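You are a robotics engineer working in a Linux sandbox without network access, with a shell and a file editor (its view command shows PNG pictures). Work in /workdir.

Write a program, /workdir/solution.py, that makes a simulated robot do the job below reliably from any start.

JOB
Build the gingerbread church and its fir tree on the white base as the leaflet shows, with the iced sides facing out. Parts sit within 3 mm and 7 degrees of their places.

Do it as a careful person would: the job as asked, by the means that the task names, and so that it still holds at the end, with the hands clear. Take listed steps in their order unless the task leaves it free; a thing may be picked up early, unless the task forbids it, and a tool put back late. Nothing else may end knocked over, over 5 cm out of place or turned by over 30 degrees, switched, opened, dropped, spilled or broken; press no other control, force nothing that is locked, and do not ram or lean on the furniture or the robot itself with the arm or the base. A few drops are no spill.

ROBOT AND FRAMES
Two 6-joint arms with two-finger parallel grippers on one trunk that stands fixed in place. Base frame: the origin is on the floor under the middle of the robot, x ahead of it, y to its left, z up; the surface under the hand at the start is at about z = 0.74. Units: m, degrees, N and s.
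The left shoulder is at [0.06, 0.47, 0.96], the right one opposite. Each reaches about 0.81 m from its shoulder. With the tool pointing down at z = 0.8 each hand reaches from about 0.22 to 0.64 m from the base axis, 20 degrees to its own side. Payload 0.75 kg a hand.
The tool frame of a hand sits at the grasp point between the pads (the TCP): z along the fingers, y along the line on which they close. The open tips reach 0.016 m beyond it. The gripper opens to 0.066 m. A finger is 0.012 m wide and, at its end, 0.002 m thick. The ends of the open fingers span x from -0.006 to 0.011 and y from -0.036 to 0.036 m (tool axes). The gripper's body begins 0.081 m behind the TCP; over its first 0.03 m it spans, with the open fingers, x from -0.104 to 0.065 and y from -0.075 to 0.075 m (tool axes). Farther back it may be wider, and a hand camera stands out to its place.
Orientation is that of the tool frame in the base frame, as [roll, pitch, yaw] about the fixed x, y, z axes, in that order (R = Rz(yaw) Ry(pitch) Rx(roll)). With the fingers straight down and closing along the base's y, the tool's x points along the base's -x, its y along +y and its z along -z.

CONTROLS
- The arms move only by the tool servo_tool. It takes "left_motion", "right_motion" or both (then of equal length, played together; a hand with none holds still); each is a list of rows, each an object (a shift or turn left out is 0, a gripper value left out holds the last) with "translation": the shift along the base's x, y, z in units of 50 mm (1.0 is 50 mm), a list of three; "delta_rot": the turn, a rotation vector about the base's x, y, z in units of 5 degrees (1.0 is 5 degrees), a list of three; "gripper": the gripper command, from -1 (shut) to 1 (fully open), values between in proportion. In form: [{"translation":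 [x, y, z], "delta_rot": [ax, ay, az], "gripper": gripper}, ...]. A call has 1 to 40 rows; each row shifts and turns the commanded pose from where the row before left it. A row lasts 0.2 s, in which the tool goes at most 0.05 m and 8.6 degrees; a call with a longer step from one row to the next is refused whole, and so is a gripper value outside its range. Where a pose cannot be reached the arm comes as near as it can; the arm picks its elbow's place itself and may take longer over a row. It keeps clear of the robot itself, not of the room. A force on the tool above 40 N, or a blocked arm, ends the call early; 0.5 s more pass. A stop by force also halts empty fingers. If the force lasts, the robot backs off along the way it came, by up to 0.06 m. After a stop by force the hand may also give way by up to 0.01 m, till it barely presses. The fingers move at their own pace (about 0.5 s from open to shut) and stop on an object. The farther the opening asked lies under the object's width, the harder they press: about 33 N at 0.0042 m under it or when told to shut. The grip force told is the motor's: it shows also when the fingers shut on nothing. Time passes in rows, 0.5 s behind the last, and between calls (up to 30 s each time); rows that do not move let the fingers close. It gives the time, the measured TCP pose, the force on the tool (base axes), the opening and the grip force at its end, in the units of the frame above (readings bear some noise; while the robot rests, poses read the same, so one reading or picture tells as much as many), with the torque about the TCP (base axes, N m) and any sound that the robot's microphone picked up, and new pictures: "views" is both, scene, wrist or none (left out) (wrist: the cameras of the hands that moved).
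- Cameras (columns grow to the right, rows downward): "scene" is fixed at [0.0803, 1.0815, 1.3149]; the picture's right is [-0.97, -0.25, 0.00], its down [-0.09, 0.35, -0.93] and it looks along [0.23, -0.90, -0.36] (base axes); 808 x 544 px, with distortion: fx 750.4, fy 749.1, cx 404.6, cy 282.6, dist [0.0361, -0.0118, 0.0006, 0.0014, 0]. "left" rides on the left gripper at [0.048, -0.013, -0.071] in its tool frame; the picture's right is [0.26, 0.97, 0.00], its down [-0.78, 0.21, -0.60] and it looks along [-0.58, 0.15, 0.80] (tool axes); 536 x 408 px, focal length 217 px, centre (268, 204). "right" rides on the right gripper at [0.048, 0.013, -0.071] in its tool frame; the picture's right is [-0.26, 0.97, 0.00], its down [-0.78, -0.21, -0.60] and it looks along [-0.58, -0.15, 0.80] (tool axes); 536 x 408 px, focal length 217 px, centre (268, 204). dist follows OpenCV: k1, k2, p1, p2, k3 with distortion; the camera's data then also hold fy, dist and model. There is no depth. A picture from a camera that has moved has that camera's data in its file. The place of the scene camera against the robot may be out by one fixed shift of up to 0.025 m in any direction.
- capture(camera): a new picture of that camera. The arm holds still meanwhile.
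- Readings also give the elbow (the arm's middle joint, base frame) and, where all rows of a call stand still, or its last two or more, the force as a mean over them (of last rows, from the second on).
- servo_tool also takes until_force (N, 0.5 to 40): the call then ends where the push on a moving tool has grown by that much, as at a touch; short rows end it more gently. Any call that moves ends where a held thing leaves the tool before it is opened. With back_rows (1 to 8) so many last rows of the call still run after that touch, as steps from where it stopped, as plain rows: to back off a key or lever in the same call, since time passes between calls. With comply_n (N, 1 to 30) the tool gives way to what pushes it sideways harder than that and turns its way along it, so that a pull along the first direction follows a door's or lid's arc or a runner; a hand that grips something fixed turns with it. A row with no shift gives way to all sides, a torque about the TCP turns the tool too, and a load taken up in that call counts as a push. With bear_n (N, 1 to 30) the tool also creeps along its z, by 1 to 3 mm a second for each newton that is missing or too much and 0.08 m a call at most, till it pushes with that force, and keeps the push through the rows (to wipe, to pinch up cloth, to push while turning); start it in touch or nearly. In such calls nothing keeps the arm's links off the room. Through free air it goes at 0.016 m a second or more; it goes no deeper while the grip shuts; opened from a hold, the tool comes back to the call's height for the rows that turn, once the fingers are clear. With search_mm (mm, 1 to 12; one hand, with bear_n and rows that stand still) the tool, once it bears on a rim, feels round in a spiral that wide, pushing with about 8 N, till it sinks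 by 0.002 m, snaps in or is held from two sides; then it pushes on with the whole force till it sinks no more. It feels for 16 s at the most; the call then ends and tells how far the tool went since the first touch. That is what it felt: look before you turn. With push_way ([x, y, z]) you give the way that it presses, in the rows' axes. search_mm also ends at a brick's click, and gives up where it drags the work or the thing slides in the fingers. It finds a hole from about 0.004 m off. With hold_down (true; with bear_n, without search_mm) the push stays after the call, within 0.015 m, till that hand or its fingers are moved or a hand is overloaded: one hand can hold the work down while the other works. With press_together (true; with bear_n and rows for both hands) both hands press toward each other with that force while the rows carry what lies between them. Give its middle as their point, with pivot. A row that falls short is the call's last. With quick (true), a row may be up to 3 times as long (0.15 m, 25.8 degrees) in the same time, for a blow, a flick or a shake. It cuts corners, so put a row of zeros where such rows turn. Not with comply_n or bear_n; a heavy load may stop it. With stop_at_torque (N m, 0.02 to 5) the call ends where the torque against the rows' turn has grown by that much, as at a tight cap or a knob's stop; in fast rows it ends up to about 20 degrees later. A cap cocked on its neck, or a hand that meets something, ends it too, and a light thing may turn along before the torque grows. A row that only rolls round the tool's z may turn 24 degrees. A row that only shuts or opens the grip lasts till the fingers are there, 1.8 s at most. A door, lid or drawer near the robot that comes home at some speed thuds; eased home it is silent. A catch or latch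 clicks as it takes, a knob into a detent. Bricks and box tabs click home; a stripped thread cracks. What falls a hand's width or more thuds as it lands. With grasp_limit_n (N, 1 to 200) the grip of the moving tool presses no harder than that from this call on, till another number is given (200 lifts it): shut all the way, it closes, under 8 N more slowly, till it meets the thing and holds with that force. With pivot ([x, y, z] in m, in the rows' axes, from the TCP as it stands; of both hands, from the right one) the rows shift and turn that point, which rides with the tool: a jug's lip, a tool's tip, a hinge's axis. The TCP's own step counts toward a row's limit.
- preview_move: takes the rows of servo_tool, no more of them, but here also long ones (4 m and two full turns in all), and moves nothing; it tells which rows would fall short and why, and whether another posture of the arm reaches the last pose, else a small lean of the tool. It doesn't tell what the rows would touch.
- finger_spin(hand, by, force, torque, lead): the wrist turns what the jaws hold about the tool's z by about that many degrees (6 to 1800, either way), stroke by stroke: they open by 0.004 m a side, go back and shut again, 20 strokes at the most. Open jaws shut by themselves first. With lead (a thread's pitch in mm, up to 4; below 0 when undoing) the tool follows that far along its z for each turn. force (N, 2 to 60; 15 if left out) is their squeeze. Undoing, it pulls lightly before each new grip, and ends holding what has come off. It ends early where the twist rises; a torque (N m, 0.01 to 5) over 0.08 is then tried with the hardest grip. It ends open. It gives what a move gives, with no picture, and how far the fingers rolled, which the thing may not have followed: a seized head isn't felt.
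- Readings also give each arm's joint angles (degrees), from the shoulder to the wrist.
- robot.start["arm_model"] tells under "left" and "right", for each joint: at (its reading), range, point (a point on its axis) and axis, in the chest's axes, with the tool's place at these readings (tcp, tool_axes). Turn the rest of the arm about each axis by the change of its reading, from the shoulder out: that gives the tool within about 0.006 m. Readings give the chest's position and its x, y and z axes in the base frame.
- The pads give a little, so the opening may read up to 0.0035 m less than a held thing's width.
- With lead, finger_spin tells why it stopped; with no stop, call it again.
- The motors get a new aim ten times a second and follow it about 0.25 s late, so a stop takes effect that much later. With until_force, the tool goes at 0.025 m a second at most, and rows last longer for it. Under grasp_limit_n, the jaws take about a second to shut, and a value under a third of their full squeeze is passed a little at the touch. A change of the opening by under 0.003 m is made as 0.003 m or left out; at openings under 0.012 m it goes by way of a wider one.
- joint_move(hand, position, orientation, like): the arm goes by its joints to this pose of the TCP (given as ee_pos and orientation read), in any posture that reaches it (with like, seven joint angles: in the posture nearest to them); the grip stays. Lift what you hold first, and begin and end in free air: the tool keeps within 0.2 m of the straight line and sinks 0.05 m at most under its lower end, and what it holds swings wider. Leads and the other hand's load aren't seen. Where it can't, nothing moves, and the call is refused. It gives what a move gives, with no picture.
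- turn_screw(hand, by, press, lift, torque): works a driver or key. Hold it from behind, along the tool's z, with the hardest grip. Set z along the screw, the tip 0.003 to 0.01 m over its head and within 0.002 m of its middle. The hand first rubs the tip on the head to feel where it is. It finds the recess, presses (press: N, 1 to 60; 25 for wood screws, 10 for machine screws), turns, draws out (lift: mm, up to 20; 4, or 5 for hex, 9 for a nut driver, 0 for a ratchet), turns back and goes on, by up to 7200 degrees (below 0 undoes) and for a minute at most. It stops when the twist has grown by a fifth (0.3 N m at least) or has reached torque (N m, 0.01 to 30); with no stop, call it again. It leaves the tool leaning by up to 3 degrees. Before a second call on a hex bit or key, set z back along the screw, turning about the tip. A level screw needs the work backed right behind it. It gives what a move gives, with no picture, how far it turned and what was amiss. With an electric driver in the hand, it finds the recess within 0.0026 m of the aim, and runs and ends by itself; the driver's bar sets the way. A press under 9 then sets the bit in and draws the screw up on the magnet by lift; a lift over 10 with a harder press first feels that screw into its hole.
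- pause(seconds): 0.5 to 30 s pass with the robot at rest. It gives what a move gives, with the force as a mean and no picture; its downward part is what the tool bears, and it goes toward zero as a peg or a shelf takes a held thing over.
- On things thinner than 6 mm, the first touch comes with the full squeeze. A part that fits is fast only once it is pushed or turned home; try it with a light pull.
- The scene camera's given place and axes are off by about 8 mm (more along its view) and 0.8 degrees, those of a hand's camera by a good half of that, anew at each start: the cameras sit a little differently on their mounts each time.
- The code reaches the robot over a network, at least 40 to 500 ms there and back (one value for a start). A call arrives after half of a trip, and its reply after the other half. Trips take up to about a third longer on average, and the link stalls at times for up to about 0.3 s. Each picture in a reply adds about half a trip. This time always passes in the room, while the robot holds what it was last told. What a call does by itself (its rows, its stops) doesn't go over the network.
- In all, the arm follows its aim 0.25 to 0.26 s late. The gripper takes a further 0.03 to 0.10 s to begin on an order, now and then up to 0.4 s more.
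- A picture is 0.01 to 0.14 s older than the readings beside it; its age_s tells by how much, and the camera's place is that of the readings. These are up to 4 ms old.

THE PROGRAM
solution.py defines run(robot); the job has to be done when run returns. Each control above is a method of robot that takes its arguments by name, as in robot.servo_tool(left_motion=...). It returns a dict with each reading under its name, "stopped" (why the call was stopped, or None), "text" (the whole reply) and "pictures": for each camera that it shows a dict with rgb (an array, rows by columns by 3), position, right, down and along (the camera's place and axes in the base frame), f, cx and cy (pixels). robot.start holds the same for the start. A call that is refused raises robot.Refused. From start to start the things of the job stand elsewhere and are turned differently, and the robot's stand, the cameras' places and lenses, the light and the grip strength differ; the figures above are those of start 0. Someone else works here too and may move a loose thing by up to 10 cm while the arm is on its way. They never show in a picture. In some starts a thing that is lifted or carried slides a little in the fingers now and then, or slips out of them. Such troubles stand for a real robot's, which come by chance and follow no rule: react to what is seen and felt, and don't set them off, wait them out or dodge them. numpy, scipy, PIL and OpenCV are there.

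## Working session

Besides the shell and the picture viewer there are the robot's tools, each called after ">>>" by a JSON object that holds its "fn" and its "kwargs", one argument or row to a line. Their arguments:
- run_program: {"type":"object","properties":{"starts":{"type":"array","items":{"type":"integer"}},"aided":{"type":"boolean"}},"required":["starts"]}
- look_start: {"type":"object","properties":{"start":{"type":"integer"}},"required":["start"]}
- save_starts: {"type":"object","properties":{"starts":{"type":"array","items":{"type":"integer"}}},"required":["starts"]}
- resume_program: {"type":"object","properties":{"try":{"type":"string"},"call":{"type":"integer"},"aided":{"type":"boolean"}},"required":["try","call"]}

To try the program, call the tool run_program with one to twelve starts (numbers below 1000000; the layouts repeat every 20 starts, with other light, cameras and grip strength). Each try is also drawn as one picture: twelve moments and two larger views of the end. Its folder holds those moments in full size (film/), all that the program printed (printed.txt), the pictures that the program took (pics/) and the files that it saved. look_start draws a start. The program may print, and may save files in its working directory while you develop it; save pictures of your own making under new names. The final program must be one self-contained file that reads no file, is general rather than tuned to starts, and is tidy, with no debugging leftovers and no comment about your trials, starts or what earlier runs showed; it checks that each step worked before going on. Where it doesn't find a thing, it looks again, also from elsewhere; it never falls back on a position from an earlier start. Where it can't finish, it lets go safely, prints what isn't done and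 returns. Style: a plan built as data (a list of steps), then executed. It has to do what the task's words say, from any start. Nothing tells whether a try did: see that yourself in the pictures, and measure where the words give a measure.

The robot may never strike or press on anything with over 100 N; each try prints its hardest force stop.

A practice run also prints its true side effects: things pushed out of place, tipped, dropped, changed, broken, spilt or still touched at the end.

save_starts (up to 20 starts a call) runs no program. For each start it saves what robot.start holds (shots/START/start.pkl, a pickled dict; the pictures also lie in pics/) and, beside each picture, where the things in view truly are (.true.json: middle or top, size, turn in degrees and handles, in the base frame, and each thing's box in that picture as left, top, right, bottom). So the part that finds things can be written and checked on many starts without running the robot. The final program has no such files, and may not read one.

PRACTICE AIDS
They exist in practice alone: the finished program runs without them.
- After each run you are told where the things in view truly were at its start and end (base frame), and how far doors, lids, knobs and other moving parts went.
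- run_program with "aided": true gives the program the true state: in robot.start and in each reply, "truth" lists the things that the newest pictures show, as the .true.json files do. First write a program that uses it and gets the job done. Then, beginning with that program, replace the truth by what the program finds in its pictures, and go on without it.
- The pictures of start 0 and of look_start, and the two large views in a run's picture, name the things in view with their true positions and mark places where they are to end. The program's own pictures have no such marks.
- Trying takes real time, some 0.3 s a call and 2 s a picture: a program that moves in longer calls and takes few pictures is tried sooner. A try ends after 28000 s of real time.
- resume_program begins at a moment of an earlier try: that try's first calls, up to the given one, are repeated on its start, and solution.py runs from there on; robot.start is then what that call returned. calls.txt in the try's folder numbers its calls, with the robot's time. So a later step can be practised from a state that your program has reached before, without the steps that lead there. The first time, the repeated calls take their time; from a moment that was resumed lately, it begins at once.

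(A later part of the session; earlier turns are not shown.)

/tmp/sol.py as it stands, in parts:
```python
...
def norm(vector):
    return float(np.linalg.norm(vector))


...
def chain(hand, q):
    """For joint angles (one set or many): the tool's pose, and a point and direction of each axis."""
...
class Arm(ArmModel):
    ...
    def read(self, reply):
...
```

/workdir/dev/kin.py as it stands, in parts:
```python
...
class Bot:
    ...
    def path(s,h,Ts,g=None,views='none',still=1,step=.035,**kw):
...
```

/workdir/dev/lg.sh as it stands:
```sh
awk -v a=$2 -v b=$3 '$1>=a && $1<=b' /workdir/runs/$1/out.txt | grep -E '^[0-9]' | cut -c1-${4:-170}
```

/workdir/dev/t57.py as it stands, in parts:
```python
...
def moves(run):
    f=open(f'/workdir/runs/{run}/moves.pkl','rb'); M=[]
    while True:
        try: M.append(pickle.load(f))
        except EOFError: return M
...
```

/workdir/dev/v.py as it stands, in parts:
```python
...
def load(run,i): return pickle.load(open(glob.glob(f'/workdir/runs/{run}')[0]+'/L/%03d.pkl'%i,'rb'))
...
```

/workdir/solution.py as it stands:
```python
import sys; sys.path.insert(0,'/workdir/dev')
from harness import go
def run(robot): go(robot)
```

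```bash
cd /workdir && cat > dev/t62.py <<'E'
import glob,re,numpy as np
G=[];H=[];A=[];P=[];LN=[]
def nums(s): return np.array(re.findall(r'-?\d+\.?\d*',s),float)
def shot(l):
    h=l.split('|')[0].split(); return dict(name=' '.join(h[4:-4]),edges=int(h[-4]),match=float(h[-3]),area=int(h[-2]),alike=float(h[-1]),id=h[1],hand=h[2])
for f in sorted(glob.glob('runs/0[0-9][0-9]_*/out.txt')):
    if int(f[5:8])<18: continue
    L=open(f).read().split('\n'); r=f[5:16]
    for i,l in enumerate(L):
        if ' grasp [' in l:
            v=nums(l.split('grasp')[1]); G.append((round(np.linalg.norm(v[:3]),1),r,l))
            for j in (i-2,i-1):
                if ' #' in L[j]: s=shot(L[j]); A.append((s['alike'],j-i,r,s))
        if ' hover [' in l:
            v=nums(l.split('hover')[1]); k=0
            while ' hover [' in L[i-k-1]: k+=1
            H.append((round(np.linalg.norm(v[:3]),1),k,r,l))
        if ' line [' in l:
            v=nums(l.split('line')[1]); LN.append((round(np.linalg.norm(v[:3]),1),r,l))
        if ' above [' in l:
            j=i-1; m=[]
            while ' #' in L[j]: m.append(shot(L[j])); j-=1
            m=m[::-1]
            P.append((max(s['match'] for s in m[2:]) if len(m)>2 else -1,r,m[0]['name'],[(s['hand'],s['edges'],s['match']) for s in m]))
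print(len(G),np.percentile([g[0] for g in G],[50,90,99]))
for g in sorted(G)[-8:]: print(*g)
print(len(A))
for a in sorted(A,key=lambda a:a[0])[:16]: print(*a)
print(len(H))
for k in range(4):
    for h in sorted(h for h in H if h[1]==k)[-5:]: print(*h)
print(len(LN))
for h in sorted(LN)[-6:]: print(*h)
print(len(P))
for p in sorted(P)[:14]: print(*p)
E
python dev/t62.py
```

```text
338 [ 2.1    3.4   13.234]
8.4 023_start33 56 grasp [0.39 -7.32 4.05 | 0.43 -7.53 0.26]
9.4 020_start40 204 grasp [-0.13 9.26 -1.69 | 1.71 0.15 -9.28]
10.9 019_start32 412 grasp [-3.62 -8.40 -5.93 | 2.83 -3.14 4.94]
12.1 020_start40 215 grasp [11.10 -3.99 2.77 | 0.18 0.44 3.72]
13.9 020_start25 390 grasp [9.66 9.98 0.64 | 3.78 1.98 -5.99]
15.4 019_start32 394 grasp [-0.97 -12.25 -9.33 | 3.43 -2.59 3.70]
17.3 027_start15 326 grasp [3.12 -17.01 1.29 | -1.41 0.09 -2.90]
43.2 023_start45 286 grasp [6.59 -42.70 0.12 | -0.04 0.39 0.41]
676
0.0 -2 019_start32 {'name': 'fir tree top', 'edges': 0, 'match': 0.0, 'area': 0, 'alike': 0.0, 'id': '#160', 'hand': 'r'}
0.0 -2 019_start32 {'name': 'fir tree top', 'edges': 0, 'match': 0.0, 'area': 0, 'alike': 0.0, 'id': '#166', 'hand': 'r'}
0.29 -1 019_start32 {'name': 'fir tree top', 'edges': 8, 'match': 0.0, 'area': 30, 'alike': 0.29, 'id': '#167', 'hand': 'r'}
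0.5 -1 019_start32 {'name': 'fir tree top', 'edges': 0, 'match': 0.0, 'area': 1, 'alike': 0.5, 'id': '#161', 'hand': 'r'}
0.6 -1 027_start29 {'name': 'long wall', 'edges': 1170, 'match': 0.29, 'area': 10446, 'alike': 0.6, 'id': '#37', 'hand': 'r'}
0.67 -2 027_start29 {'name': 'long wall', 'edges': 771, 'match': 0.43, 'area': 5512, 'alike': 0.67, 'id': '#36', 'hand': 'r'}
0.73 -1 020_start40 {'name': 'narrow tower wall', 'edges': 217, 'match': 0.35, 'area': 1725, 'alike': 0.73, 'id': '#88', 'hand': 'l'}
0.83 -2 020_start40 {'name': 'wide tower wall', 'edges': 461, 'match': 0.56, 'area': 20393, 'alike': 0.83, 'id': '#136', 'hand': 'l'}
0.83 -1 020_start40 {'name': 'wide tower wall', 'edges': 549, 'match': 0.5, 'area': 33340, 'alike': 0.83, 'id': '#137', 'hand': 'l'}
0.84 -1 026_start9/ {'name': 'tower lid', 'edges': 1073, 'match': 0.0, 'area': 17832, 'alike': 0.84, 'id': '#103', 'hand': 'r'}
0.85 -1 021_start33 {'name': 'narrow tower wall', 'edges': 226, 'match': 0.02, 'area': 1853, 'alike': 0.85, 'id': '#215', 'hand': 'l'}
0.86 -2 020_start40 {'name': 'gable wall', 'edges': 1223, 'match': 0.51, 'area': 6756, 'alike': 0.86, 'id': '#22', 'hand': 'r'}
0.87 -1 020_start25 {'name': 'wide tower wall', 'edges': 2547, 'match': 0.46, 'area': 25433, 'alike': 0.87, 'id': '#117', 'hand': 'l'}
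0.88 -2 026_start9/ {'name': 'tower lid', 'edges': 913, 'match': 0.37, 'area': 10972, 'alike': 0.88, 'id': '#102', 'hand': 'r'}
0.89 -2 020_start40 {'name': 'fir tree foot', 'edges': 109, 'match': 0.91, 'area': 616, 'alike': 0.89, 'id': '#265', 'hand': 'l'}
0.9 -1 019_start22 {'name': 'peppermint stick', 'edges': 491, 'match': 0.53, 'area': 7549, 'alike': 0.9, 'id': '#100', 'hand': 'r'}
875
12.6 0 027_start29 262 hover [ 1.8 -9.8 -7.7] [-0.1  4.2  0.1]
12.8 0 027_start29 227 hover [-8.6  9.4 -1.4] [13.7 11.2 -0.5]
13.6 0 024_start46 439 hover [ 1.7 -4.1 12.9] [ 0.6 -1.5 13. ]
17.8 0 027_start29 75 hover [ 9.   2.3 15.2] [ 4.7  2.  13.2]
18.5 0 027_start29 176 hover [ 10.4 -15.2   1.1] [-12.4 -10.1   0.8]
12.6 1 027_start29 228 hover [-8.5  9.3 -0.9] [12.  11.6  0. ]
12.6 1 027_start29 263 hover [ 2.  -9.9 -7.5] [7.9 8.2 0.5]
12.7 1 027_start29 158 hover [-8.6  9.3 -0.7] [2.9 4.2 1.3]
17.1 1 027_start29 76 hover [ 9.3  3.3 14. ] [ 9.   2.6 20.3]
17.4 1 027_start29 177 hover [ 10.3 -13.8  -2.2] [ 1.9 -1.9  2. ]
11.8 2 027_start29 159 hover [-6.9  9.5  1.1] [-11.9  -6.1   0. ]
11.9 2 027_start29 229 hover [-7.6  9.2  0.6] [-3.9  1.9  0.1]
12.3 2 027_start29 264 hover [ 2.4 -9.7 -7.2] [ 9.2  8.3 -0.1]
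16.0 2 027_start29 77 hover [ 9.2  2.1 12.9] [ 5.7  1.4 24.3]
16.2 2 027_start29 178 hover [  9.2 -13.2  -2. ] [ 2.6 -2.1  0. ]
10.8 3 027_start29 230 hover [-6.4  8.5  1.6] [ 4.7  9.4 -0.6]
11.0 3 027_start29 160 hover [-6.4  8.7  2. ] [-9.6 -2.8 -0.4]
11.7 3 027_start29 265 hover [ 1.4 -9.9 -6. ] [-0.7  0.2  0.6]
12.9 3 027_start29 179 hover [  7.3 -10.6  -0.8] [ 5.8 -1.8 -0.5]
14.7 3 027_start29 78 hover [ 8.6  1.3 11.8] [-3.2 -2.7 28.2]
271
9.6 024_start46 376 line [2.59 0.79 9.26 | 1.33 -5.07 -0.53] [ 0.4 -0.1 -4.4]
10.2 026_start9/ 241 line [-2.04 4.00 9.20 | -3.40 2.89 -3.43] [ -8.4 -13.3  -0.7]
10.3 026_start9/ 244 line [0.06 -4.39 9.27 | -0.93 -0.13 0.47] [-3.6 -5.6 12.8]
11.9 026_start9/ 243 line [-0.95 -6.52 9.90 | -1.03 -0.31 0.26] [ -6.8 -10.7  11.8]
12.4 026_start9/ 242 line [-2.03 -5.28 11.04 | -0.73 -0.69 -0.76] [ 8.6 11.2  4. ]
15.6 023_start33 303 line [11.04 1.44 10.90 | -0.30 -3.28 -0.40]
250
-1 018_start1/ tower lid [('l', 859, 0.62), ('r', 289, 0.58)]
-1 018_start12 gable wall [('l', 429, 0.82), ('r', 1837, 0.81)]
-1 018_start12 gable wall [('l', 518, 0.71), ('r', 407, 0.91)]
-1 019_start22 tower lid [('l', 1204, 0.5), ('r', 334, 0.78)]
-1 019_start32 gable wall [('l', 435, 0.88), ('r', 1592, 0.75)]
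-1 019_start32 gable wall [('l', 541, 0.82), ('r', 472, 0.89)]
-1 019_start32 tower lid [('l', 876, 0.37), ('r', 371, 0.62)]
-1 020_start25 tower lid [('l', 1135, 0.33), ('r', 241, 0.78)]
-1 020_start25 wide tower wall [('r', 234, 0.76), ('l', 1491, 0.62)]
-1 020_start40 narrow tower wall [('r', 192, 0.82), ('l', 832, 0.01)]
-1 021_start23 narrow tower wall [('r', 675, 0.59), ('l', 781, 0.61)]
-1 021_start23 wide tower wall [('r', 397, 0.77), ('l', 891, 0.68)]
-1 021_start33 narrow tower wall [('r', 173, 0.01), ('l', 209, 0.51)]
-1 021_start33 narrow tower wall [('r', 325, 0.94), ('l', 215, 0.45)]
```

```bash
cd /workdir && sed -i 's/if int(f\[5:8\])<18: continue/if int(f[5:8])<18 or "027_start29" in f: continue/' dev/t62.py && cat >> dev/t62.py <<'E'
print('----')
for p in sorted(P,key=lambda p:max(m[2] for m in p[3][-2:]))[:14]: print(*p)
print('---- first')
Q=[p for p in P if len(p[3])>=3]
print(np.percentile([p[3][0][2] for p in Q],[5,10,20,30,50]))
E
python dev/t62.py | sed -n '27,48p;70,100p'; sed -n '/^28[0-9] /p' runs/023_start45/out.txt | cut -c1-150; sed -n '/^5[4-8] /p' runs/023_start33/out.txt | cut -c1-150
```

```text
712
6.4 0 021_start33 93 hover [-5.9  0.  -2.4] [10.8  8.1 -2.4]
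6.4 0 026_start9/ 139 hover [ 2.2 -1.4  5.8] [-11.3   9.2  -1.6]
7.0 0 021_start33 112 hover [-6.4 -1.3 -2.4] [ 8.8  8.  -2.6]
7.7 0 023_start45 65 hover [1.4 1.1 7.5] [ 4.   2.5 -1.3]
13.6 0 024_start46 439 hover [ 1.7 -4.1 12.9] [ 0.6 -1.5 13. ]
5.0 1 021_start33 130 hover [-4.5 -1.4 -1.8] [ 8.   9.3 -2.4]
5.1 1 021_start33 163 hover [-1.5 -4.6 -1.7] [-1.2  0.5  7.2]
5.2 1 019_start32 96 hover [-2.4  1.6 -4.3] [-11.7  10.    0.6]
5.5 1 021_start33 154 hover [-2.2 -4.1 -2.9] [ 1.6  1.9 -5.5]
5.8 1 021_start33 113 hover [-5.3 -1.3 -2.1] [ 8.3  8.1 -3.9]
4.7 2 021_start33 78 hover [-4.2 -0.6 -2. ] [-4.5 -1.8  1.4]
5.1 2 021_start33 101 hover [-4.4 -0.7 -2.5] [ 9.7  7.5 -0.9]
5.1 2 021_start33 155 hover [-2.6 -3.8 -2.3] [ 0.9  1.1 -5.7]
5.2 2 021_start33 122 hover [-3.6 -2.7 -2.6] [-8.1 -3.1 -0.2]
6.6 2 024_start46 441 hover [-1.7  2.4 -5.9] [ 9.2 -8.1 -1. ]
4.7 3 021_start33 137 hover [-3.6 -2.4 -1.8] [ 6.6  7.  -1.6]
5.1 3 021_start33 102 hover [-4.4 -1.  -2.4] [-6.6 -1.7  1.8]
5.2 3 021_start33 123 hover [-3.6 -2.7 -2.7] [-8.  -3.6  0.4]
5.2 3 021_start33 156 hover [-2.7 -3.9 -2.2] [ 9.2  8.5 -3.9]
5.2 3 024_start46 442 hover [-1.6  1.9 -4.6] [ 6.3 -5.2 -1.5]
271
----
0.29 026_start9/ peppermint stick [('r', 361, 0.43), ('r', 349, 0.3), ('r', 209, 0.29)]
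0.38 027_start14 spire foot [('l', 334, 0.45), ('l', 278, 0.51), ('r', 317, 0.34), ('l', 282, 0.38)]
0.39 019_start22 narrow tower wall [('l', 216, 0.79), ('l', 218, 0.37), ('r', 266, 0.39)]
0.41 018_start1/ roof [('r', 4902, 0.34), ('r', 3842, 0.4), ('l', 1209, 0.41), ('r', 4064, 0.39)]
0.42 018_start1/ spire foot [('l', 277, 0.44), ('l', 211, 0.41), ('r', 330, 0.42)]
0.31 020_start25 roof [('r', 3926, 0.34), ('l', 645, 0.42), ('r', 4149, 0.31)]
0.01 021_start33 narrow tower wall [('r', 413, 0.01), ('l', 215, 0.42), ('r', 433, 0.01)]
0.45 019_start32 spire foot [('l', 326, 0.49), ('l', 261, 0.42), ('r', 159, 0.45)]
0.45 023_start33 peppermint stick [('r', 401, 0.42), ('r', 419, 0.45), ('l', 117, 0.01), ('r', 465, 0.45)]
0.72 024_start52 long wall [('l', 793, 0.5), ('l', 837, 0.48), ('r', 764, 0.68), ('l', 806, 0.51), ('r', 752, 0.72), ('l', 792, 0.48), ('l', 820, 0.47)]
0.49 019_start22 spire foot [('l', 322, 0.62), ('l', 288, 0.43), ('r', 315, 0.49)]
0.49 020_start40 roof [('r', 4707, 0.28), ('r', 4010, 0.36), ('l', 720, 0.49), ('r', 4098, 0.35)]
0.49 024_start52 long wall [('r', 1522, 0.29), ('r', 1283, 0.47), ('r', 1164, 0.49), ('r', 1283, 0.34)]
0.5 021_start23 peppermint stick [('r', 365, 0.49), ('r', 360, 0.49), ('l', 178, 0.1), ('r', 527, 0.5)]
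---- first
[0.32  0.386 0.49  0.55  0.64 ]
280 #110 r t710/1384 tower lid 1048 0.43 17550 0.99 | 0.75 0.43 0.41
280 seen [0.98 1.99 -0.15 | 0.42 -0.23 0.08]
283 #111 r t716/1398 tower lid 974 0.61 10833 0.99 | 0.72 0.61 0.61
285 #112 l t726/1412 tower lid 920 0.76 10996 0.99 | 0.59 0.00 0.00 0.76 TAKEN [-9.63 52.07 0.01 | -0.07 -0.19 0.30] 0.76
286 #113 l t730/1420 tower lid 1249 0.36 19541 0.95 | 0.12 0.08 0.05 0.00 0.00 0.36 TAKEN [-8.55 42.39 0.14 | -0.00 0.04 -0.19] 0.36
286 grasp [6.59 -42.70 0.12 | -0.04 0.39 0.41]
54 #25 r t137/261 gable wall 543 0.82 4638 1.00 | 0.86
54 PLACED gable wall [-0.06 -0.03 -0.89 | 0.16 -0.64 0.01] 1.11 0.66
54 STEP 2 long wall
54 transfer 0.6 long wall right [ 0.  0. 52.] t10
55 #26 r t142/269 long wall 641 0.86 4507 1.00 | 0.90 0.69 0.72 0.86 TAKEN [6.92 8.06 3.77 | 7.73 0.40 0.03]
56 #27 r t146/276 long wall 1742 0.50 12320 0.94 | 0.66 0.00 0.22 0.28 TAKEN [-1.40 -2.42 0.83 | -1.56 -0.88 -0.06] 0.50 TAKEN [-7.15 -8.36 -2.90 | -7
56 grasp [0.39 -7.32 4.05 | 0.43 -7.53 0.26]
```

```bash
cd /workdir && cat > dev/t63.py <<'E'
import glob,re,numpy as np
R=[];Q=[]
def shot(l):
    h=l.split('|')[0].split(); return dict(name=' '.join(h[4:-4]),edges=int(h[-4]),match=float(h[-3]),area=int(h[-2]),alike=float(h[-1]),id=h[1],hand=h[2])
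for f in sorted(glob.glob('runs/0[0-9][0-9]_*/out.txt')):
    if int(f[5:8])<18: continue
    L=open(f).read().split('\n'); r=f[5:16]
    for i,l in enumerate(L):
        if re.match(r'\d+ over ',l):
            for m in re.finditer(r'([a-z ]+) (\d+) ([\d.]+) ([\d.]+)',l):
                if int(m[2])>150: R.append((round(float(m[3])+float(m[4])/2,2),r,m[0]))
        if ' PLACED ' in l and ' #' in L[i-1]:
            s=shot(L[i-1])
            if s['area']>150: Q.append((round(s['alike']+s['match']/2,2),r,str(s)))
print(len(R))
for x in sorted(R)[:10]: print(*x)
print(len(Q))
for x in sorted(Q)[:10]: print(*x)
E
python dev/t63.py; cat src/d_match.py
```

```text
191
0.77 026_start7/  roof 322 0.54 0.45
0.89 019_start22  roof 341 0.56 0.66
1.08 023_start45  roof 365 0.69 0.79
1.1 024_start52  tower lid 399 0.99 0.23
1.11 024_start52  peppermint stick 1032 0.99 0.25
1.12 023_start45  peppermint stick 388 0.99 0.27
1.14 023_start45  peppermint stick 995 0.99 0.29
1.14 024_start52  peppermint stick 278 1.00 0.27
1.15 021_start23  spire foot 1668 0.98 0.34
1.16 023_start33  long wall 708 0.86 0.60
243
0.29 020_start40 {'name': 'roof', 'edges': 618, 'match': 0.0, 'area': 4005, 'alike': 0.29, 'id': '#193', 'hand': 'l'}
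0.47 020_start40 {'name': 'roof', 'edges': 601, 'match': 0.01, 'area': 3982, 'alike': 0.46, 'id': '#174', 'hand': 'l'}
0.5 020_start25 {'name': 'roof', 'edges': 704, 'match': 0.0, 'area': 4195, 'alike': 0.5, 'id': '#147', 'hand': 'l'}
0.62 020_start25 {'name': 'roof', 'edges': 2452, 'match': 0.03, 'area': 12205, 'alike': 0.61, 'id': '#192', 'hand': 'l'}
0.64 020_start25 {'name': 'roof', 'edges': 3361, 'match': 0.05, 'area': 22374, 'alike': 0.61, 'id': '#180', 'hand': 'l'}
0.64 024_start46 {'name': 'spire top', 'edges': 933, 'match': 0.02, 'area': 3852, 'alike': 0.63, 'id': '#190', 'hand': 'r'}
0.68 020_start25 {'name': 'roof', 'edges': 1928, 'match': 0.03, 'area': 8481, 'alike': 0.66, 'id': '#169', 'hand': 'l'}
0.69 020_start40 {'name': 'roof', 'edges': 3589, 'match': 0.01, 'area': 25059, 'alike': 0.68, 'id': '#218', 'hand': 'r'}
0.7 020_start40 {'name': 'roof', 'edges': 2411, 'match': 0.01, 'area': 11992, 'alike': 0.7, 'id': '#229', 'hand': 'l'}
0.75 020_start40 {'name': 'spire foot', 'edges': 212, 'match': 0.0, 'area': 1460, 'alike': 0.75, 'id': '#294', 'hand': 'r'}
from c_render import *  # DEV

# ---------------------------------------------------------------- fitting the model to a picture

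CONTRASTS = np.array([[0.3, 0.55, 0.15], [1.3, -1.1, -0.2], [-0.3, -0.5, 0.8]], np.float32)
STEP = 0.5  # pixels between the samples of a profile across an edge
HALF = 6  # samples on either side of the edge
ALIKE, CLOSE_HUE = 0.42, 0.33  # hues that differ by less count as the same: at an edge, and within a patch
GLARE = 0.6  # pixels by which a bright patch spreads over a black one


def hue(rgb):
    """Colour without brightness."""
    log = np.log(np.maximum(rgb, 0) + 12.0)
    return np.stack([log[..., 0] - log[..., 1], log[..., 2] - log[..., 1]], -1)


def edge_points(rgb, usable, most):
    """Pixels on the edges of a drawing, with the direction across each."""
    contrast = rgb @ CONTRASTS.T
    gx, gy = (cv2.Scharr(contrast, -1, *d, scale=1 / 32) for d in ((1, 0), (0, 1)))
    xx, yy, xy = (np.einsum("ijk,ijk->ij", a, b) for a, b in ((gx, gx), (gy, gy), (gx, gy)))
    power = xx + yy
    v, u = np.nonzero((power > 50) & usable)
    xx, yy, xy = (cv2.GaussianBlur(m, (5, 5), 1.0)[v, u] for m in (xx, yy, xy))
    angle = 0.5 * np.arctan2(2 * xy, xx - yy)
    across = np.c_[np.cos(angle), np.sin(angle)]
    du, dv = np.rint(across).astype(int).T
    keep = (power[v, u] >= power[v + dv, u + du]) & (power[v, u] > power[v - dv, u - du])
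    keep = np.nonzero(keep & (np.hypot(xx - yy, 2 * xy) > 0.6 * (xx + yy)))[0]
    keep = np.random.default_rng(0).permutation(keep)[:most]
    return np.c_[u, v][keep], across[keep]


def profiles(image, pixels, across, half):
    at = pixels[:, None] + (np.arange(-half, half + 1) * STEP)[:, None] * across[:, None]
    return cv2.remap(image, at.astype(np.float32), None, cv2.INTER_CUBIC, borderMode=cv2.BORDER_REPLICATE)


def slide(drawn, seen, reach):
    """Where along each seen profile the drawn one fits best (pixels), and how well (up to 1)."""
    window = np.exp(-0.5 * ((np.arange(2 * HALF) - HALF + 0.5) / 3.6) ** 2).astype(np.float32)
    want, have = (np.diff(p @ CONTRASTS.T, axis=1) for p in (drawn, seen))
    weighted = want * window[:, None]
    own = (weighted * want).sum((1, 2))[:, None]
    count = 2 * reach + 1
    power = (have * have).sum(2)
    cross = np.stack([np.einsum("ijk,ijk->i", weighted, have[:, k:k + 2 * HALF]) for k in range(count)], 1)
    other = np.stack([power[:, k:k + 2 * HALF] @ window for k in range(count)], 1)
    likeness = cross / np.sqrt(own * (other + 0.04 * own) + 1e-6)
    want_hue, have_hue = hue(drawn), hue(seen)
    dough = np.minimum(want_hue[:, 2, :1], want_hue[:, -3, :1]) > 0.35  # on both sides: either may be the lighter
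    likeness = np.where(dough, np.maximum(likeness, -0.9 * likeness), likeness)
    wrong = sum(np.linalg.norm(have_hue[:, k:k + count] - want_hue[:, k, None], axis=2) for k in (2, 2 * HALF - 2))
    score = likeness - 0.6 * np.maximum(wrong - 0.3, 0)
    best = np.argmax(score - 0.12 * np.linspace(-1, 1, count) ** 2, 1)
    rows, inner = np.arange(len(best)), np.clip(best, 1, count - 2)
    before, here, after = (likeness[rows, inner + k] for k in (-1, 0, 1))
    fine = np.clip(0.5 * (after - before) / np.maximum(2 * here - before - after, 1e-3), -1, 1)
    return (inner + fine - reach) * STEP, np.where(best == inner, score[rows, best], 0)


def backdrop(rgb, free, ground):
    """What lies behind the things, continued from the free pixels around them."""
    blend = np.dstack([rgb * free[..., None], free]).astype(np.float32)
    blend = cv2.blur(blend, (13, 13)) + 0.02 * cv2.blur(blend, (41, 41)) + np.float32(1e-4 * np.r_[ground, 1])
    return blend[..., :3] / blend[..., 3:]


def balanced(rgb, drawn, where):
    """The picture with the brightness and the colour cast of the drawing."""
    seen, drawn = rgb[where][::5], drawn[where][::5]
    ratio = ((seen + 2) / (drawn + 2))[np.linalg.norm(hue(seen) - hue(drawn), axis=1) < ALIKE]
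    ratio = np.vstack([ratio[(ratio[:, 1] > 0.4) & (ratio[:, 1] < 2.2)], np.ones((9, 3), np.float32)])
    return rgb / (np.median(ratio / ratio[:, 1:2], 0) * np.median(ratio[:, 1]))


def shrunk(mask, by):
    return cv2.erode(mask.astype(np.uint8), np.ones((2 * by + 1,) * 2, np.uint8), borderValue=0) > 0


class Matches:
    """Edge points of the model (in their body's frame) and the line in the picture where each lies.

    The first body is the ground: it is replaced by what the picture shows.
    """

    def __init__(self, rgb, hidden, lens, camera, bodies, reach, scale=1.0, fineness=3, most=6000):
        small = lens.scaled(scale)
        size = (small.width, small.height)
        rgb = cv2.resize(rgb.astype(np.float32), size, interpolation=cv2.INTER_AREA)
        hidden = cv2.resize(hidden.astype(np.float32), size, interpolation=cv2.INTER_AREA) > 0
        if scale < 1:
            rgb = cv2.GaussianBlur(rgb, (5, 5), 0.55)
        drawing = Drawing(small, camera, bodies, fineness)
        free = shrunk(drawing.owner <= 0, int(reach) + 1)
        rgb = balanced(rgb, drawing.rgb, ~hidden & (drawing.owner > 0))
        drawn = cv2.GaussianBlur(drawing.over(backdrop(rgb, free & ~hidden, drawing.ground)), (5, 5), 0.65)
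        pixels, across = edge_points(drawn, shrunk(~hidden, 2) & ~shrunk(drawing.owner <= 0, 1), most)
        if len(pixels) == 0:
            pixels, across = np.full((1, 2), 3), np.array([[1.0, 0.0]])
        steps = int(reach / STEP)
        wanted = profiles(drawn, pixels, across, HALF)
        offset, self.score = slide(wanted, profiles(rgb, pixels, across, HALF + steps), steps)
        before, after = wanted[:, HALF - 3].sum(1), wanted[:, HALF + 3].sum(1)
        offset += GLARE * scale * (after - before) / (after + before + 1)
        beside = np.rint(pixels[:, None] + np.array([0, -1, 1, -1.8, 1.8])[:, None] * across[:, None]).astype(int)
        near = drawing.nearness[beside[..., 1], beside[..., 0]]
        u, v = beside[np.arange(len(beside)), np.argmax(near * [1, 0.997, 0.997, 0.985, 0.985], 1)].T
        self.body = np.maximum(drawing.owner[v, u], 0)
        world = apply(camera, small.rays(pixels) / np.maximum(drawing.nearness[v, u], 1e-4)[:, None])
        back = np.array([inv(place) for _, place in bodies])[self.body]
        self.points = np.einsum("nij,nj->ni", back[:, :3, :3], world) + back[:, :3, 3]
        self.seen = (pixels + offset[:, None] * across + 0.5) / scale - 0.5
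        self.across, self.sides = across, wanted[:, [HALF - 3, HALF + 3]]
        self.lens, self.picture = small, np.dstack([rgb, ~hidden]).astype(np.float32)
        self.miss = offset / scale  # DEV
        shown = (drawing.owner > 0) & ~hidden
        own, bare = (np.linalg.norm(hue(rgb[shown]) - hue(colour), axis=1) for colour in (drawn[shown], drawing.ground))
        alike = own < np.minimum(ALIKE, 2 * bare)
        self.area, self.alike = (np.bincount(drawing.owner[shown], w, len(bodies)) / scale ** 2 for w in (None, alike))

    def likeness(self, some, places):
        """For each pose of their body against the camera, how well some of the edges are found there (up to 1)."""
        pixels = self.lens.project(apply(places, self.points[some])).astype(np.float32)
        aside = np.float32(3 * STEP * self.across[some])
        seen = [cv2.remap(self.picture, pixels + k * aside, None, cv2.INTER_LINEAR) for k in (-1, 1)]
        drawn = self.sides[some].swapaxes(0, 1)
        want, have = ((after - before)[..., :3] @ CONTRASTS.T for before, after in (drawn, seen))
        own, other = (want * want).sum(-1), (have * have).sum(-1)
        parallel = np.maximum((want * have).sum(-1), 0) ** 2 / (own * (other + 0.2 * own) + 1)
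        alike = sum(np.linalg.norm(hue(a) - hue(b), axis=-1) < ALIKE for a, b in zip(seen, drawn)) / 2
        return np.where(np.minimum(*seen)[..., 3] > 0.9, parallel * alike, 0.2).mean(1)
```

```bash
cd /workdir && cat > dev/t64.py <<'E'
import sys; sys.path.insert(0,'dev')
from harness import *
R={}
for f in sorted(glob.glob('runs/0[0-9][0-9]_*/moves.pkl')):
    if int(f[5:8])<18 or '027_start29' in f: continue
    h=open(f,'rb')
    while True:
        try: n,hand,k,pace,touch,w,q,aim,lead,_,force,t=pickle.load(h)
        except Exception: break
        if k: R.setdefault((pace,touch),[]).append((round(norm(gap(*chain(hand,[w,q])[0])[:3]),1),f[5:16],n))
for k,v in sorted(R.items()):
    v.sort(); print(k,len(v),np.percentile([x[0] for x in v],[50,90,99]),v[-7:])
E
python dev/t64.py; bash dev/lg.sh 027_start15 305 345 170 | grep -v "seen [a-z]"
```

```text
(0.06, True) 1064 [2.3 4.8 7.9] [(8.0, '021_start33', 519), (8.0, '021_start33', 527), (8.0, '021_start33', 612), (8.1, '021_start33', 321), (8.2, '020_start40', 96), (8.2, '021_start33', 445), (17.3, '018_start1/', 191)]
(0.08, False) 760 [1.3 2.7 6.1] [(7.6, '023_start45', 65), (7.9, '018_start1/', 196), (12.6, '018_start1/', 190), (12.9, '018_start1/', 189), (13.0, '024_start46', 439), (13.1, '018_start1/', 188), (13.4, '018_start1/', 187)]
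(0.1, False) 688 [1.3  2.6  7.92] [(8.7, '026_start9/', 245), (10.0, '026_start9/', 244), (11.5, '026_start9/', 243), (12.1, '026_start9/', 242), (15.4, '027_start15', 327), (15.6, '027_start15', 328), (15.7, '027_start15', 329)]
(0.2, False) 287 [1.9  3.4  5.83] [(4.5, '024_start52', 243), (4.9, '024_start46', 216), (5.8, '024_start52', 135), (5.8, '024_start52', 401), (6.0, '020_start25', 206), (10.3, '020_start40', 32), (10.6, '021_start23', 266)]
(0.3, False) 141 [ 1.6   3.7  15.28] [(8.0, '019_start32', 420), (8.6, '026_start9/', 248), (8.8, '021_start33', 793), (10.7, '018_start1/', 195), (12.7, '018_start1/', 193), (17.0, '018_start1/', 186), (17.5, '019_start32', 416)]
(0.35, False) 245 [2.1 3.7 6.1] [(4.9, '026_start7/', 182), (5.4, '023_start45', 354), (5.8, '024_start52', 56), (6.1, '020_start25', 177), (6.1, '024_start52', 312), (6.5, '027_start15', 288), (9.3, '020_start40', 235)]
(0.4, False) 617 [1.7  3.3  5.65] [(5.7, '020_start40', 27), (5.7, '023_start45', 362), (6.3, '024_start52', 41), (7.0, '020_start25', 224), (7.8, '023_start45', 72), (15.6, '027_start15', 326), (16.0, '020_start40', 230)]
(1.0, False) 1619 [2.   3.7  5.48] [(6.4, '020_start25', 117), (6.5, '027_start15', 109), (7.0, '021_start23', 267), (7.0, '024_start52', 474), (7.1, '024_start52', 310), (10.5, '018_start1/', 185), (12.7, '018_start1/', 194)]
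(1.0, True) 280 [0.8  2.4  4.58] [(3.8, '027_start14', 290), (3.9, '024_start52', 109), (4.0, '027_start10', 114), (4.5, '027_start15', 119), (4.9, '024_start46', 379), (5.2, '024_start52', 179), (5.6, '024_start46', 38)]
305 #124 l t848/1543 spire foot 545 0.53 2844 0.99 | 0.83 0.53 0.53 0.48
306 #125 r t851/1548 spire foot 760 0.69 3866 0.96 | 0.87 0.69 0.75
306 PLACED spire foot [0.29 -0.33 0.01 | 0.28 -0.24 0.33] [ 0.4  0.3 -0.4]
306 STEP 14 fir tree top
306 transfer 1.0 fir tree top left [ 0.  0. 55.] t10
307 #126 l t858/1555 fir tree top 223 0.89 1516 1.00 | 0.93
308 #127 l t860/1559 fir tree top 287 0.76 2743 0.99 | 0.89 0.59 0.76 TAKEN [-0.36 0.51 -0.79 | 0.73 0.15 -0.58] 0.63
308 grasp [-1.46 -1.72 1.28 | 0.23 -0.72 0.14]
310 shut 1.35 6.90 23.10
311 STOP True stopped in row 6 (left hand): the held thing left the tool; the commanded pose is now the measured one time: 866.1
311 TROUBLE the fir tree top slipped out of the fingers
313 #128 l t870/1577 fir tree top 291 0.00 2657 0.16 | 0.74
314 #129 l t872/1580 spire top 483 0.84 1936 0.95 | 0.84
315 #130 l t874/1583 spire top 478 0.79 1926 0.94 | 0.84
316 #131 l t876/1586 spire top 270 0.85 929 0.96 | 0.83
317 #132 l t878/1589 spire top 33 0.97 155 0.93 | 0.81
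317 transfer 14.8 fir tree top left [ 0.  4. 22.] t90 -> right [-13.   0.   8.] t144 at [289.  -3. 975.]
318 #133 l t888/1606 fir tree top 947 0.72 7377 1.00 | 0.85 0.32 0.72 TAKEN [0.76 0.10 0.21 | -0.96 1.64 0.88]
319 #134 l t892/1611 fir tree top 1338 0.57 12761 0.99 | 0.91 0.57 0.65
319 grasp [-1.46 -0.49 1.72 | 1.23 0.69 0.36]
322 STOP False stopped in row 3 (left hand): the held thing left the tool; the commanded pose is now the measured one time: 897.1
322 shut 2.50 42.10 24.40
323 #135 l t900/1624 fir tree top 1377 0.40 13378 0.95 | 0.87 0.29 0.40 TAKEN [-0.10 -0.25 -2.73 | -0.03 -0.47 -0.07] 0.40
324 #136 l t907/1635 fir tree top 1244 0.46 13479 0.97 | 0.83 0.46 0.47
325 #137 r t912/1647 fir tree top 143 0.58 951 1.00 | 0.86 0.00 0.54 TAKEN [1.20 0.23 -1.38 | -0.06 -3.76 -1.15] 0.58 TAKEN [5.29 0.13 -1.02 | -0.12 -4.28 0.27] 0.55
326 #138 r t916/1654 fir tree top 323 0.36 2157 0.95 | 0.86 0.36 0.39 0.40
326 grasp [3.12 -17.01 1.29 | -1.41 0.09 -2.90]
330 STOP False stopped in row 1 (left hand): the force on the tool passed its limit at 40 N (the readings are from after the stop) (hand on the other arm); the commanded 
330 shut 1.35 8.00 3.30
331 STOP False stopped in row 1 (right hand): the held thing left the tool; the commanded pose is now the measured one time: 924.7
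331 TROUBLE the left arm was stopped
332 #139 l t927/1672 fir tree top 873 0.03 8251 0.09 | 0.49 0.46
332 transfer 4.4 fir tree top right [-14.   0.   1.] t145 -> left [ 0.  0. 55.] t10 at [197.  23. 968.]
333 TROUBLE the fir tree top slipped out of the fingers
335 #140 r t936/1682 fir tree top 465 0.00 3426 0.02 | 0.72
336 #141 r t941/1688 roof 1469 0.95 7642 1.00 | 0.81
337 #142 r t943/1692 spire foot 328 0.73 1551 0.98 | 0.78
339 #143 l t952/1701 fir tree foot 111 0.98 396 1.00 | 0.80
341 #144 r t960/1710 roof 1573 0.85 7073 0.98 | 0.78
341 TROUBLE the fir tree top cannot be brought to its place by either arm
342 #145 r t972/1734 roof 2270 0.94 12648 1.00 | 0.81
344 #146 l t982/1744 wide tower wall 920 0.85 5526 0.96 | 0.80
345 #147 l t983/1747 wide tower wall 901 0.85 5463 0.96 | 0.80
```

```bash
cd /workdir && cat > dev/t65.py <<'E'
import glob,re,numpy as np
R={}
for f in sorted(glob.glob('runs/0[0-9][0-9]_*/out.txt')):
    L=open(f).read().split('\n'); r=f[5:16]; name=None
    for i,l in enumerate(L):
        m=re.match(r'\d+ transfer [\d.]+ ([a-z ]+) (left|right)',l)
        if m: name=m[1]
        m=re.match(r'\d+ shut ([\d.]+) ([\d.]+) ([\d.]+)',l)
        if m and name: R.setdefault(name,[]).append((float(m[1]),float(m[2]),float(m[3]),'S' if 'STOP' in L[i-1] else '','X' if 'STOP' in L[i+1] else '',r[:3]))
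for k in ('fir tree top','fir tree foot','spire top','peppermint stick'):
    print(k); print(' '.join('%.2f/%.1f/%.0f%s%s(%s)'%x for x in R[k]))
E
python dev/t65.py
```

```text
fir tree top
1.20/7.7/4(018) 1.20/7.5/5(019) 2.50/45.7/6(019) 1.20/7.6/3(019) 1.20/7.2/2(019) 1.38/7.0/2(019) 1.20/7.0/3(019) 1.20/7.0/3(019) 1.20/7.0/3(019) 1.35/7.6/5(020) 1.35/7.6/5(020) 1.35/7.4/6(021) 1.35/7.1/17(023) 1.35/7.0/19(023) 1.35/7.7/3(024) 1.35/7.7/4(024) 1.35/7.7/4(026) 1.35/7.0/16(027) 1.35/7.6/4(027) 1.35/6.9/23X(027) 2.50/42.1/24(027) 1.35/8.0/3X(027)
fir tree foot
3.00/7.0/22(015) 3.00/4.2/0(015) 3.50/3.6/0(015) 4.00/4.6/0(015) 4.50/3.4/0(015) 3.00/6.7/24(018) 3.00/7.0/25(019) 3.00/6.7/25(019) 3.00/6.8/26(020) 3.00/6.6/25(020) 3.00/6.9/25(020) 3.00/6.2/24(020) 3.10/7.0/26(021) 3.10/7.4/12(023) 4.03/7.1/20(023) 3.10/7.3/13(023) 4.03/6.8/22(023) 3.10/7.5/12(024) 4.03/7.0/20(024) 3.10/7.0/25(024) 3.10/7.4/10(026) 4.03/7.0/22(026) 3.10/7.0/19(027) 3.60/7.0/19(027) 3.10/6.9/26(027) 3.10/6.7/26(027)
spire top
3.00/7.4/24(018) 3.00/7.5/14(019) 3.10/7.4/26(021) 3.10/7.7/12(023) 4.03/7.4/15(023) 4.96/7.4/22(023) 3.10/7.5/22(023) 3.10/7.5/21(024) 3.10/7.5/21(024) 3.10/7.4/25(024) 3.10/7.2/23(026) 3.10/7.7/12(027) 4.03/7.3/19(027) 3.10/7.3/26(027)
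peppermint stick
1.70/9.3/5(015) 1.70/9.5/4(015) 2.20/8.4/17(015) 1.70/9.4/4(018) 2.20/8.5/16(018) 1.70/9.5/5(019) 1.70/9.3/4(019) 1.70/12.4/0(020) 1.95/9.2/6(020) 1.70/9.2/0(020) 1.95/8.4/0(020) 2.25/8.6/0(020) 2.59/7.2/0(020) 2.97/6.4/0(020) 1.70/9.4/5(020) 1.75/8.6/17(021) 1.75/9.0/4(021) 1.75/11.7/12(021) 1.75/9.3/4(023) 1.75/8.7/12(023) 1.75/9.6/2(023) 2.12/9.3/4(023) 1.75/9.5/4(023) 1.75/9.5/4(024) 1.75/11.0/6(024) 1.75/9.6/2(024) 2.14/9.3/6(024) 1.75/9.4/4(026) 1.75/8.6/13(026) 1.75/9.5/3(027) 1.96/8.8/12(027) 1.75/9.2/6(027) 1.75/9.4/5(027)
```

```bash
cd /workdir && ls runs | head -30; ls; for f in runs/00[1-7]*/out.txt runs/00[1-7]*/printed.txt; do echo "== $f $(wc -l < $f)"; grep -iE "tree.?top|fir tree top|broke" $f | head -8 | cut -c1-200; done 2>/dev/null
```

```text
002_start3
003_start0
004_start4
005_start1
005_start4
006_start11
006_start4
007_start0
007_start16
008_start0
008_start16
009_start16
009_start8
010_start16
010_start8
011_start16
011_start8
012_start0
012_start13
013_start13
013_start20
014_start13
014_start20
015_start13
015_start20
016_start20
017_start1
017_start12
017_start19
017_start3
dev
pics
runs
shots
solution.py
src
start0
== runs/006_start11/out.txt 157
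== runs/006_start4/out.txt 157
== runs/007_start0/out.txt 62
== runs/007_start16/out.txt 62
26 l above 105.2 w 26.0 0.1 [-4.6  3.4  1.2] ('fir tree top', 204, 0.48, '[0.62 -2.79 42.49 | -0.00 0.03 -0.20]')
27 l at 109.6 w 26.0 0.0 [ 5.16 -3.27 -5.09] ('fir tree top', 275, 0.37, '[1.35 -3.79 1.95 | 0.64 0.42 0.23]')
28 l shut 111.5 w 5.0 33.5 [ 3.93 -2.24 -1.26] ('fir tree top', 165, 0.41, '[1.00 -3.67 2.05 | 0.28 -0.09 -0.72]')
29 l lift 113.4 w 4.7 32.5 [ 0.6 -0.2 -6.7] ('fir tree top', 209, 0.35, '[1.28 -3.54 2.07 | 0.06 0.38 -0.64]')
30 l show 117.1 w 4.7 32.8 [ 6.8 -9.6 -0.2] ('fir tree top', 137, 0.33, '[1.08 -3.56 2.05 | 0.24 0.18 -0.68]')
31 r side 123.4 w 66.0 0.1 [-3.3 -6.1  0.8] ('fir tree top', 35, 0.0, '[1.08 -3.56 2.05 | 0.24 0.18 -0.68]')
32 r side 127.7 w 66.0 0.0 [-11.2  -5.5   1.6] ('fir tree top', 213, 0.0, '[1.08 -3.56 2.05 | 0.24 0.18 -0.68]')
33 l back 137.2 w 4.7 33.3 [-2.2  1.9  2.4] ('fir tree top', 210, 0.34, '[1.02 -3.57 2.03 | 0.14 0.01 -0.41]')
== runs/003_start0/printed.txt 39
== runs/004_start4/printed.txt 36
== runs/005_start1/printed.txt 43
== runs/005_start4/printed.txt 43
== runs/006_start11/printed.txt 18
== runs/006_start4/printed.txt 17
== runs/007_start0/printed.txt 0
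== runs/007_start16/printed.txt 0
```

```bash
cd /workdir && for f in runs/01[3-7]*/out.txt; do echo "== $f $(wc -l < $f)"; grep -iE "fir tree top|shut" $f | tail -12 | cut -c1-200; done 2>/dev/null | head -120; ls runs/016_start20
```

```text
== runs/013_start13/out.txt 151
12 shut 3.00 6.80 22.40
30 shut 3.00 6.80 23.30
45 shut 3.00 6.70 22.40
64 shut 3.00 6.70 22.50
== runs/013_start20/out.txt 240
10 shut 3.00 6.70 24.50
28 shut 3.00 6.70 25.20
45 shut 3.00 6.70 25.40
83 shut 3.00 6.70 25.00
105 shut 3.00 6.50 25.20
125 shut 3.00 6.50 24.70
142 shut 3.00 6.70 22.10
== runs/014_start13/out.txt 30
13 shut 3.00 6.80 23.20
== runs/014_start20/out.txt 30
11 shut 3.00 6.70 24.50
== runs/015_start13/out.txt 300
96 shut 3.00 6.50 24.40
128 shut 3.00 6.70 23.60
136 shut 3.00 6.70 23.60
158 shut 3.00 6.70 22.50
166 shut 3.00 6.70 24.40
203 shut 3.00 6.70 23.20
222 shut 3.00 19.20 10.90
240 shut 3.00 18.80 7.90
259 shut 1.70 9.30 4.60
275 shut 4.00 56.00 10.80
292 shut 3.00 7.00 22.10
313 shut 3.00 7.20 9.70
== runs/015_start20/out.txt 289
227 shut 3.00 18.90 13.30
251 shut 1.70 9.50 3.70
253 shut 2.20 8.40 17.40
275 shut 3.00 4.20 0.00
277 shut 3.50 3.60 0.10
279 shut 4.00 4.60 0.10
281 shut 4.50 3.40 0.10
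288 shut 3.00 6.50 26.90
303 shut 3.00 5.30 0.00
305 shut 3.50 4.40 0.10
307 shut 4.00 4.80 0.00
309 shut 4.50 3.60 0.00
== runs/016_start20/out.txt 70
== runs/017_start1/out.txt 46
10 patch [260. 415.] 1.78 fir tree top 397 0.89 spire top 148 0.52 fir tree foot 60 0.47
== runs/017_start12/out.txt 43
11 patch [310. 465.] 1.71 fir tree top 581 0.89 spire top 143 0.47 fir tree foot 113 0.47
== runs/017_start19/out.txt 51
11 patch [357.5 362.5] 1.56 fir tree top 446 0.88 spire top 97 0.44 narrow tower wall 33 0.40
== runs/017_start3/out.txt 32
11 patch [317.5 260. ] 1.67 fir tree top 760 0.90 gable wall 279 0.51 spire top 265 0.50
calls.txt
film
film.png
out.txt
pics
printed.txt
res.pkl
solution.py
```

```bash
cd /workdir && cat runs/016_start20/solution.py | head -60; cut -c1-220 runs/016_start20/out.txt | tail -50; cat runs/016_start20/printed.txt | head
```

```text
import sys; sys.path.insert(0,'/workdir/dev')
from harness import *
def run(robot):
    w=World(); A=[Arm(robot,w,h) for h in SIDE]; A[0].other,A[1].other=A[::-1]; out=open('out.txt','w')
    A[0].move([joints('left',parking(A[0]))]); a=A[1]; res=[]
    def probe(name,T,d,n=30):
        qs=np.linspace(a.q,joints('right',T),9); P=list(chain('right',qs)[0])+[shifted(T,np.array(d)*(k+1)) for k in range(n)]
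        rows=[dict(translation=(g[:3]/50).tolist(),delta_rot=(g[3:]/DEG/5).tolist()) for g in (gap(y,x) for x,y in zip(P,P[1:]))]
        r=robot.preview_move(right_motion=rows); print(name,r['text'][:420].replace('\n',' / '),file=out); res.append((name,P,{k:v for k,v in r.items() if k!='pictures'}))
    T=chain('right',np.array([79.34,37.56,94.23,-62.19,42.21,110.05])*DEG)[0]
    for d in (T[:3,2],(0,0,-1),(-1,0,0),(0,1,0),(1,0,0)): probe('fail %s'%(d,),shifted(T,-50*np.array(d)),5*np.array(d))
    for y,z,yaw in product((0,-200),(790,900,1000),(0,90,180)): probe('y%d z%d yaw%d'%(y,z,yaw),pose((300,y,z),rz(yaw*DEG)@DOWN),(-8,0,0))
    for x,y in product((150,200,250),(0,-200)): probe('down x%d y%d'%(x,y),pose((x,y,900),DOWN),(0,0,-6))
    pickle.dump(res,open('res.pkl','wb'))
    a.move([joints('right',shifted(backed(T),(0,0,100))),joints('right',backed(T))]); print(a.reply['text'],file=out)
    a.move(a.straight(backed(T,-20)),pace=.4); print(a.reply['text'],a.reply['stopped'],list(a.reply),file=out)
y-200 z1000 yaw0 every row is in reach
y-200 z1000 yaw90 every row is in reach
y-200 z1000 yaw180 every row is in reach
down x150 y0 right hand would fall short: row 18, 19, 20, 21, 22, 23, 24, 25, 26, 27, 28, 29, 30, 31, 32, 33, 34, 35, 36, 37, 38 (row 18: the arm would meet the robot's body; short by 0.006 m and 0.0 degrees; no clear po
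down x150 y-200 right hand would fall short: row 18, 19, 20, 21, 22, 23, 24, 25, 26, 27, 28, 29, 30, 31, 32, 33, 34, 35, 36, 37, 38 (row 18: the arm would meet the robot's body; short by 0.007 m and 0.0 degrees; no clear
down x200 y0 right hand would fall short: row 28, 29, 30, 31, 32, 33, 34, 35, 36, 37, 38 (row 28: the arm would meet the robot's body; short by 0.008 m and 0.0 degrees; no clear posture reaches the last pose from here; i
down x200 y-200 right hand would fall short: row 28, 29, 30, 31, 32, 33, 34, 35, 36, 37, 38 (row 28: the arm would meet the robot's body; short by 0.007 m and 0.0 degrees; no clear posture reaches the last pose from here
down x250 y0 every row is in reach
down x250 y-200 every row is in reach
time: 15.2
left_ee_pos: [0.2482, 0.4686, 1.0501]
left_orientation: [-178.8, 0.5, -179.8]
left_wrist_force: [4.1, -0.7, 1.5]
left_ft_torque: [0.02, 0.14, -0.01]
left_grip_width: 0.0659
left_grip_force: 0.1
left_joint angles: [-0.9, -32.9, 0.0, 121.9, 1.2, 90.7, -0.8]
left_elbow: [-0.053, 0.468, 1.244]
right_ee_pos: [0.2472, 0.0092, 0.8401]
right_orientation: [178.0, 43.7, -164.9]
right_wrist_force: [0.7, 1.6, 2.4]
right_ft_torque: [-0.15, -0.13, -0.18]
right_grip_width: 0.0659
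right_grip_force: 0.1
right_joint angles: [82.7, 32.8, 0.0, 97.8, -60.2, 46.1, 109.5]
right_elbow: [0.087, -0.259, 1.18]
right joints allow a turn about the tool's z of: [40.0, -30.0]
chest position: [-0.0, 0.0, 0.9601]
chest axes: [[1.0, 0.0, 0.0], [0.0, 1.0, 0.0], [0.0, 0.0, 1.0]]
time: 16.9
left_ee_pos: [0.2482, 0.4686, 1.05]
left_orientation: [-178.8, 0.5, -179.8]
left_wrist_force: [2.5, -0.8, 1.2]
left_ft_torque: [0.05, 0.13, 0.02]
left_grip_width: 0.0659
left_grip_force: 0.0
left_joint angles: [-0.9, -32.9, 0.0, 121.9, 1.2, 90.6, -0.8]
left_elbow: [-0.053, 0.468, 1.244]
right_ee_pos: [0.2693, 0.016, 0.8164]
right_orientation: [177.5, 43.4, -165.5]
right_wrist_force: [-2.5, -8.3, 3.9]
right_ft_torque: [-0.17, -0.01, -0.21]
right_grip_width: 0.0659
right_grip_force: 0.0
right_joint angles: [79.9, 37.1, 0.0, 95.2, -62.3, 43.2, 110.4]
right_elbow: [0.0999, -0.2449, 1.163]
right hand out of reach, approached as far as the arm can: row 5 (row 5: the arm would meet the robot's body; short by 0.006 m and 0.0 degrees)
right joints allow a turn about the tool's z of: [50.0, 0.0]
chest position: [-0.0, 0.0, 0.9601]
chest axes: [[1.0, 0.0, 0.0], [0.0, 1.0, 0.0], [0.0, 0.0, 1.0]] None ['stopped', 'text', 'time', 'left_ee_pos', 'left_orientation', 'left_wrist_force', 'left_ft_torque', 'left_grip_width', 'left_grip_force', 'left_joint 
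```

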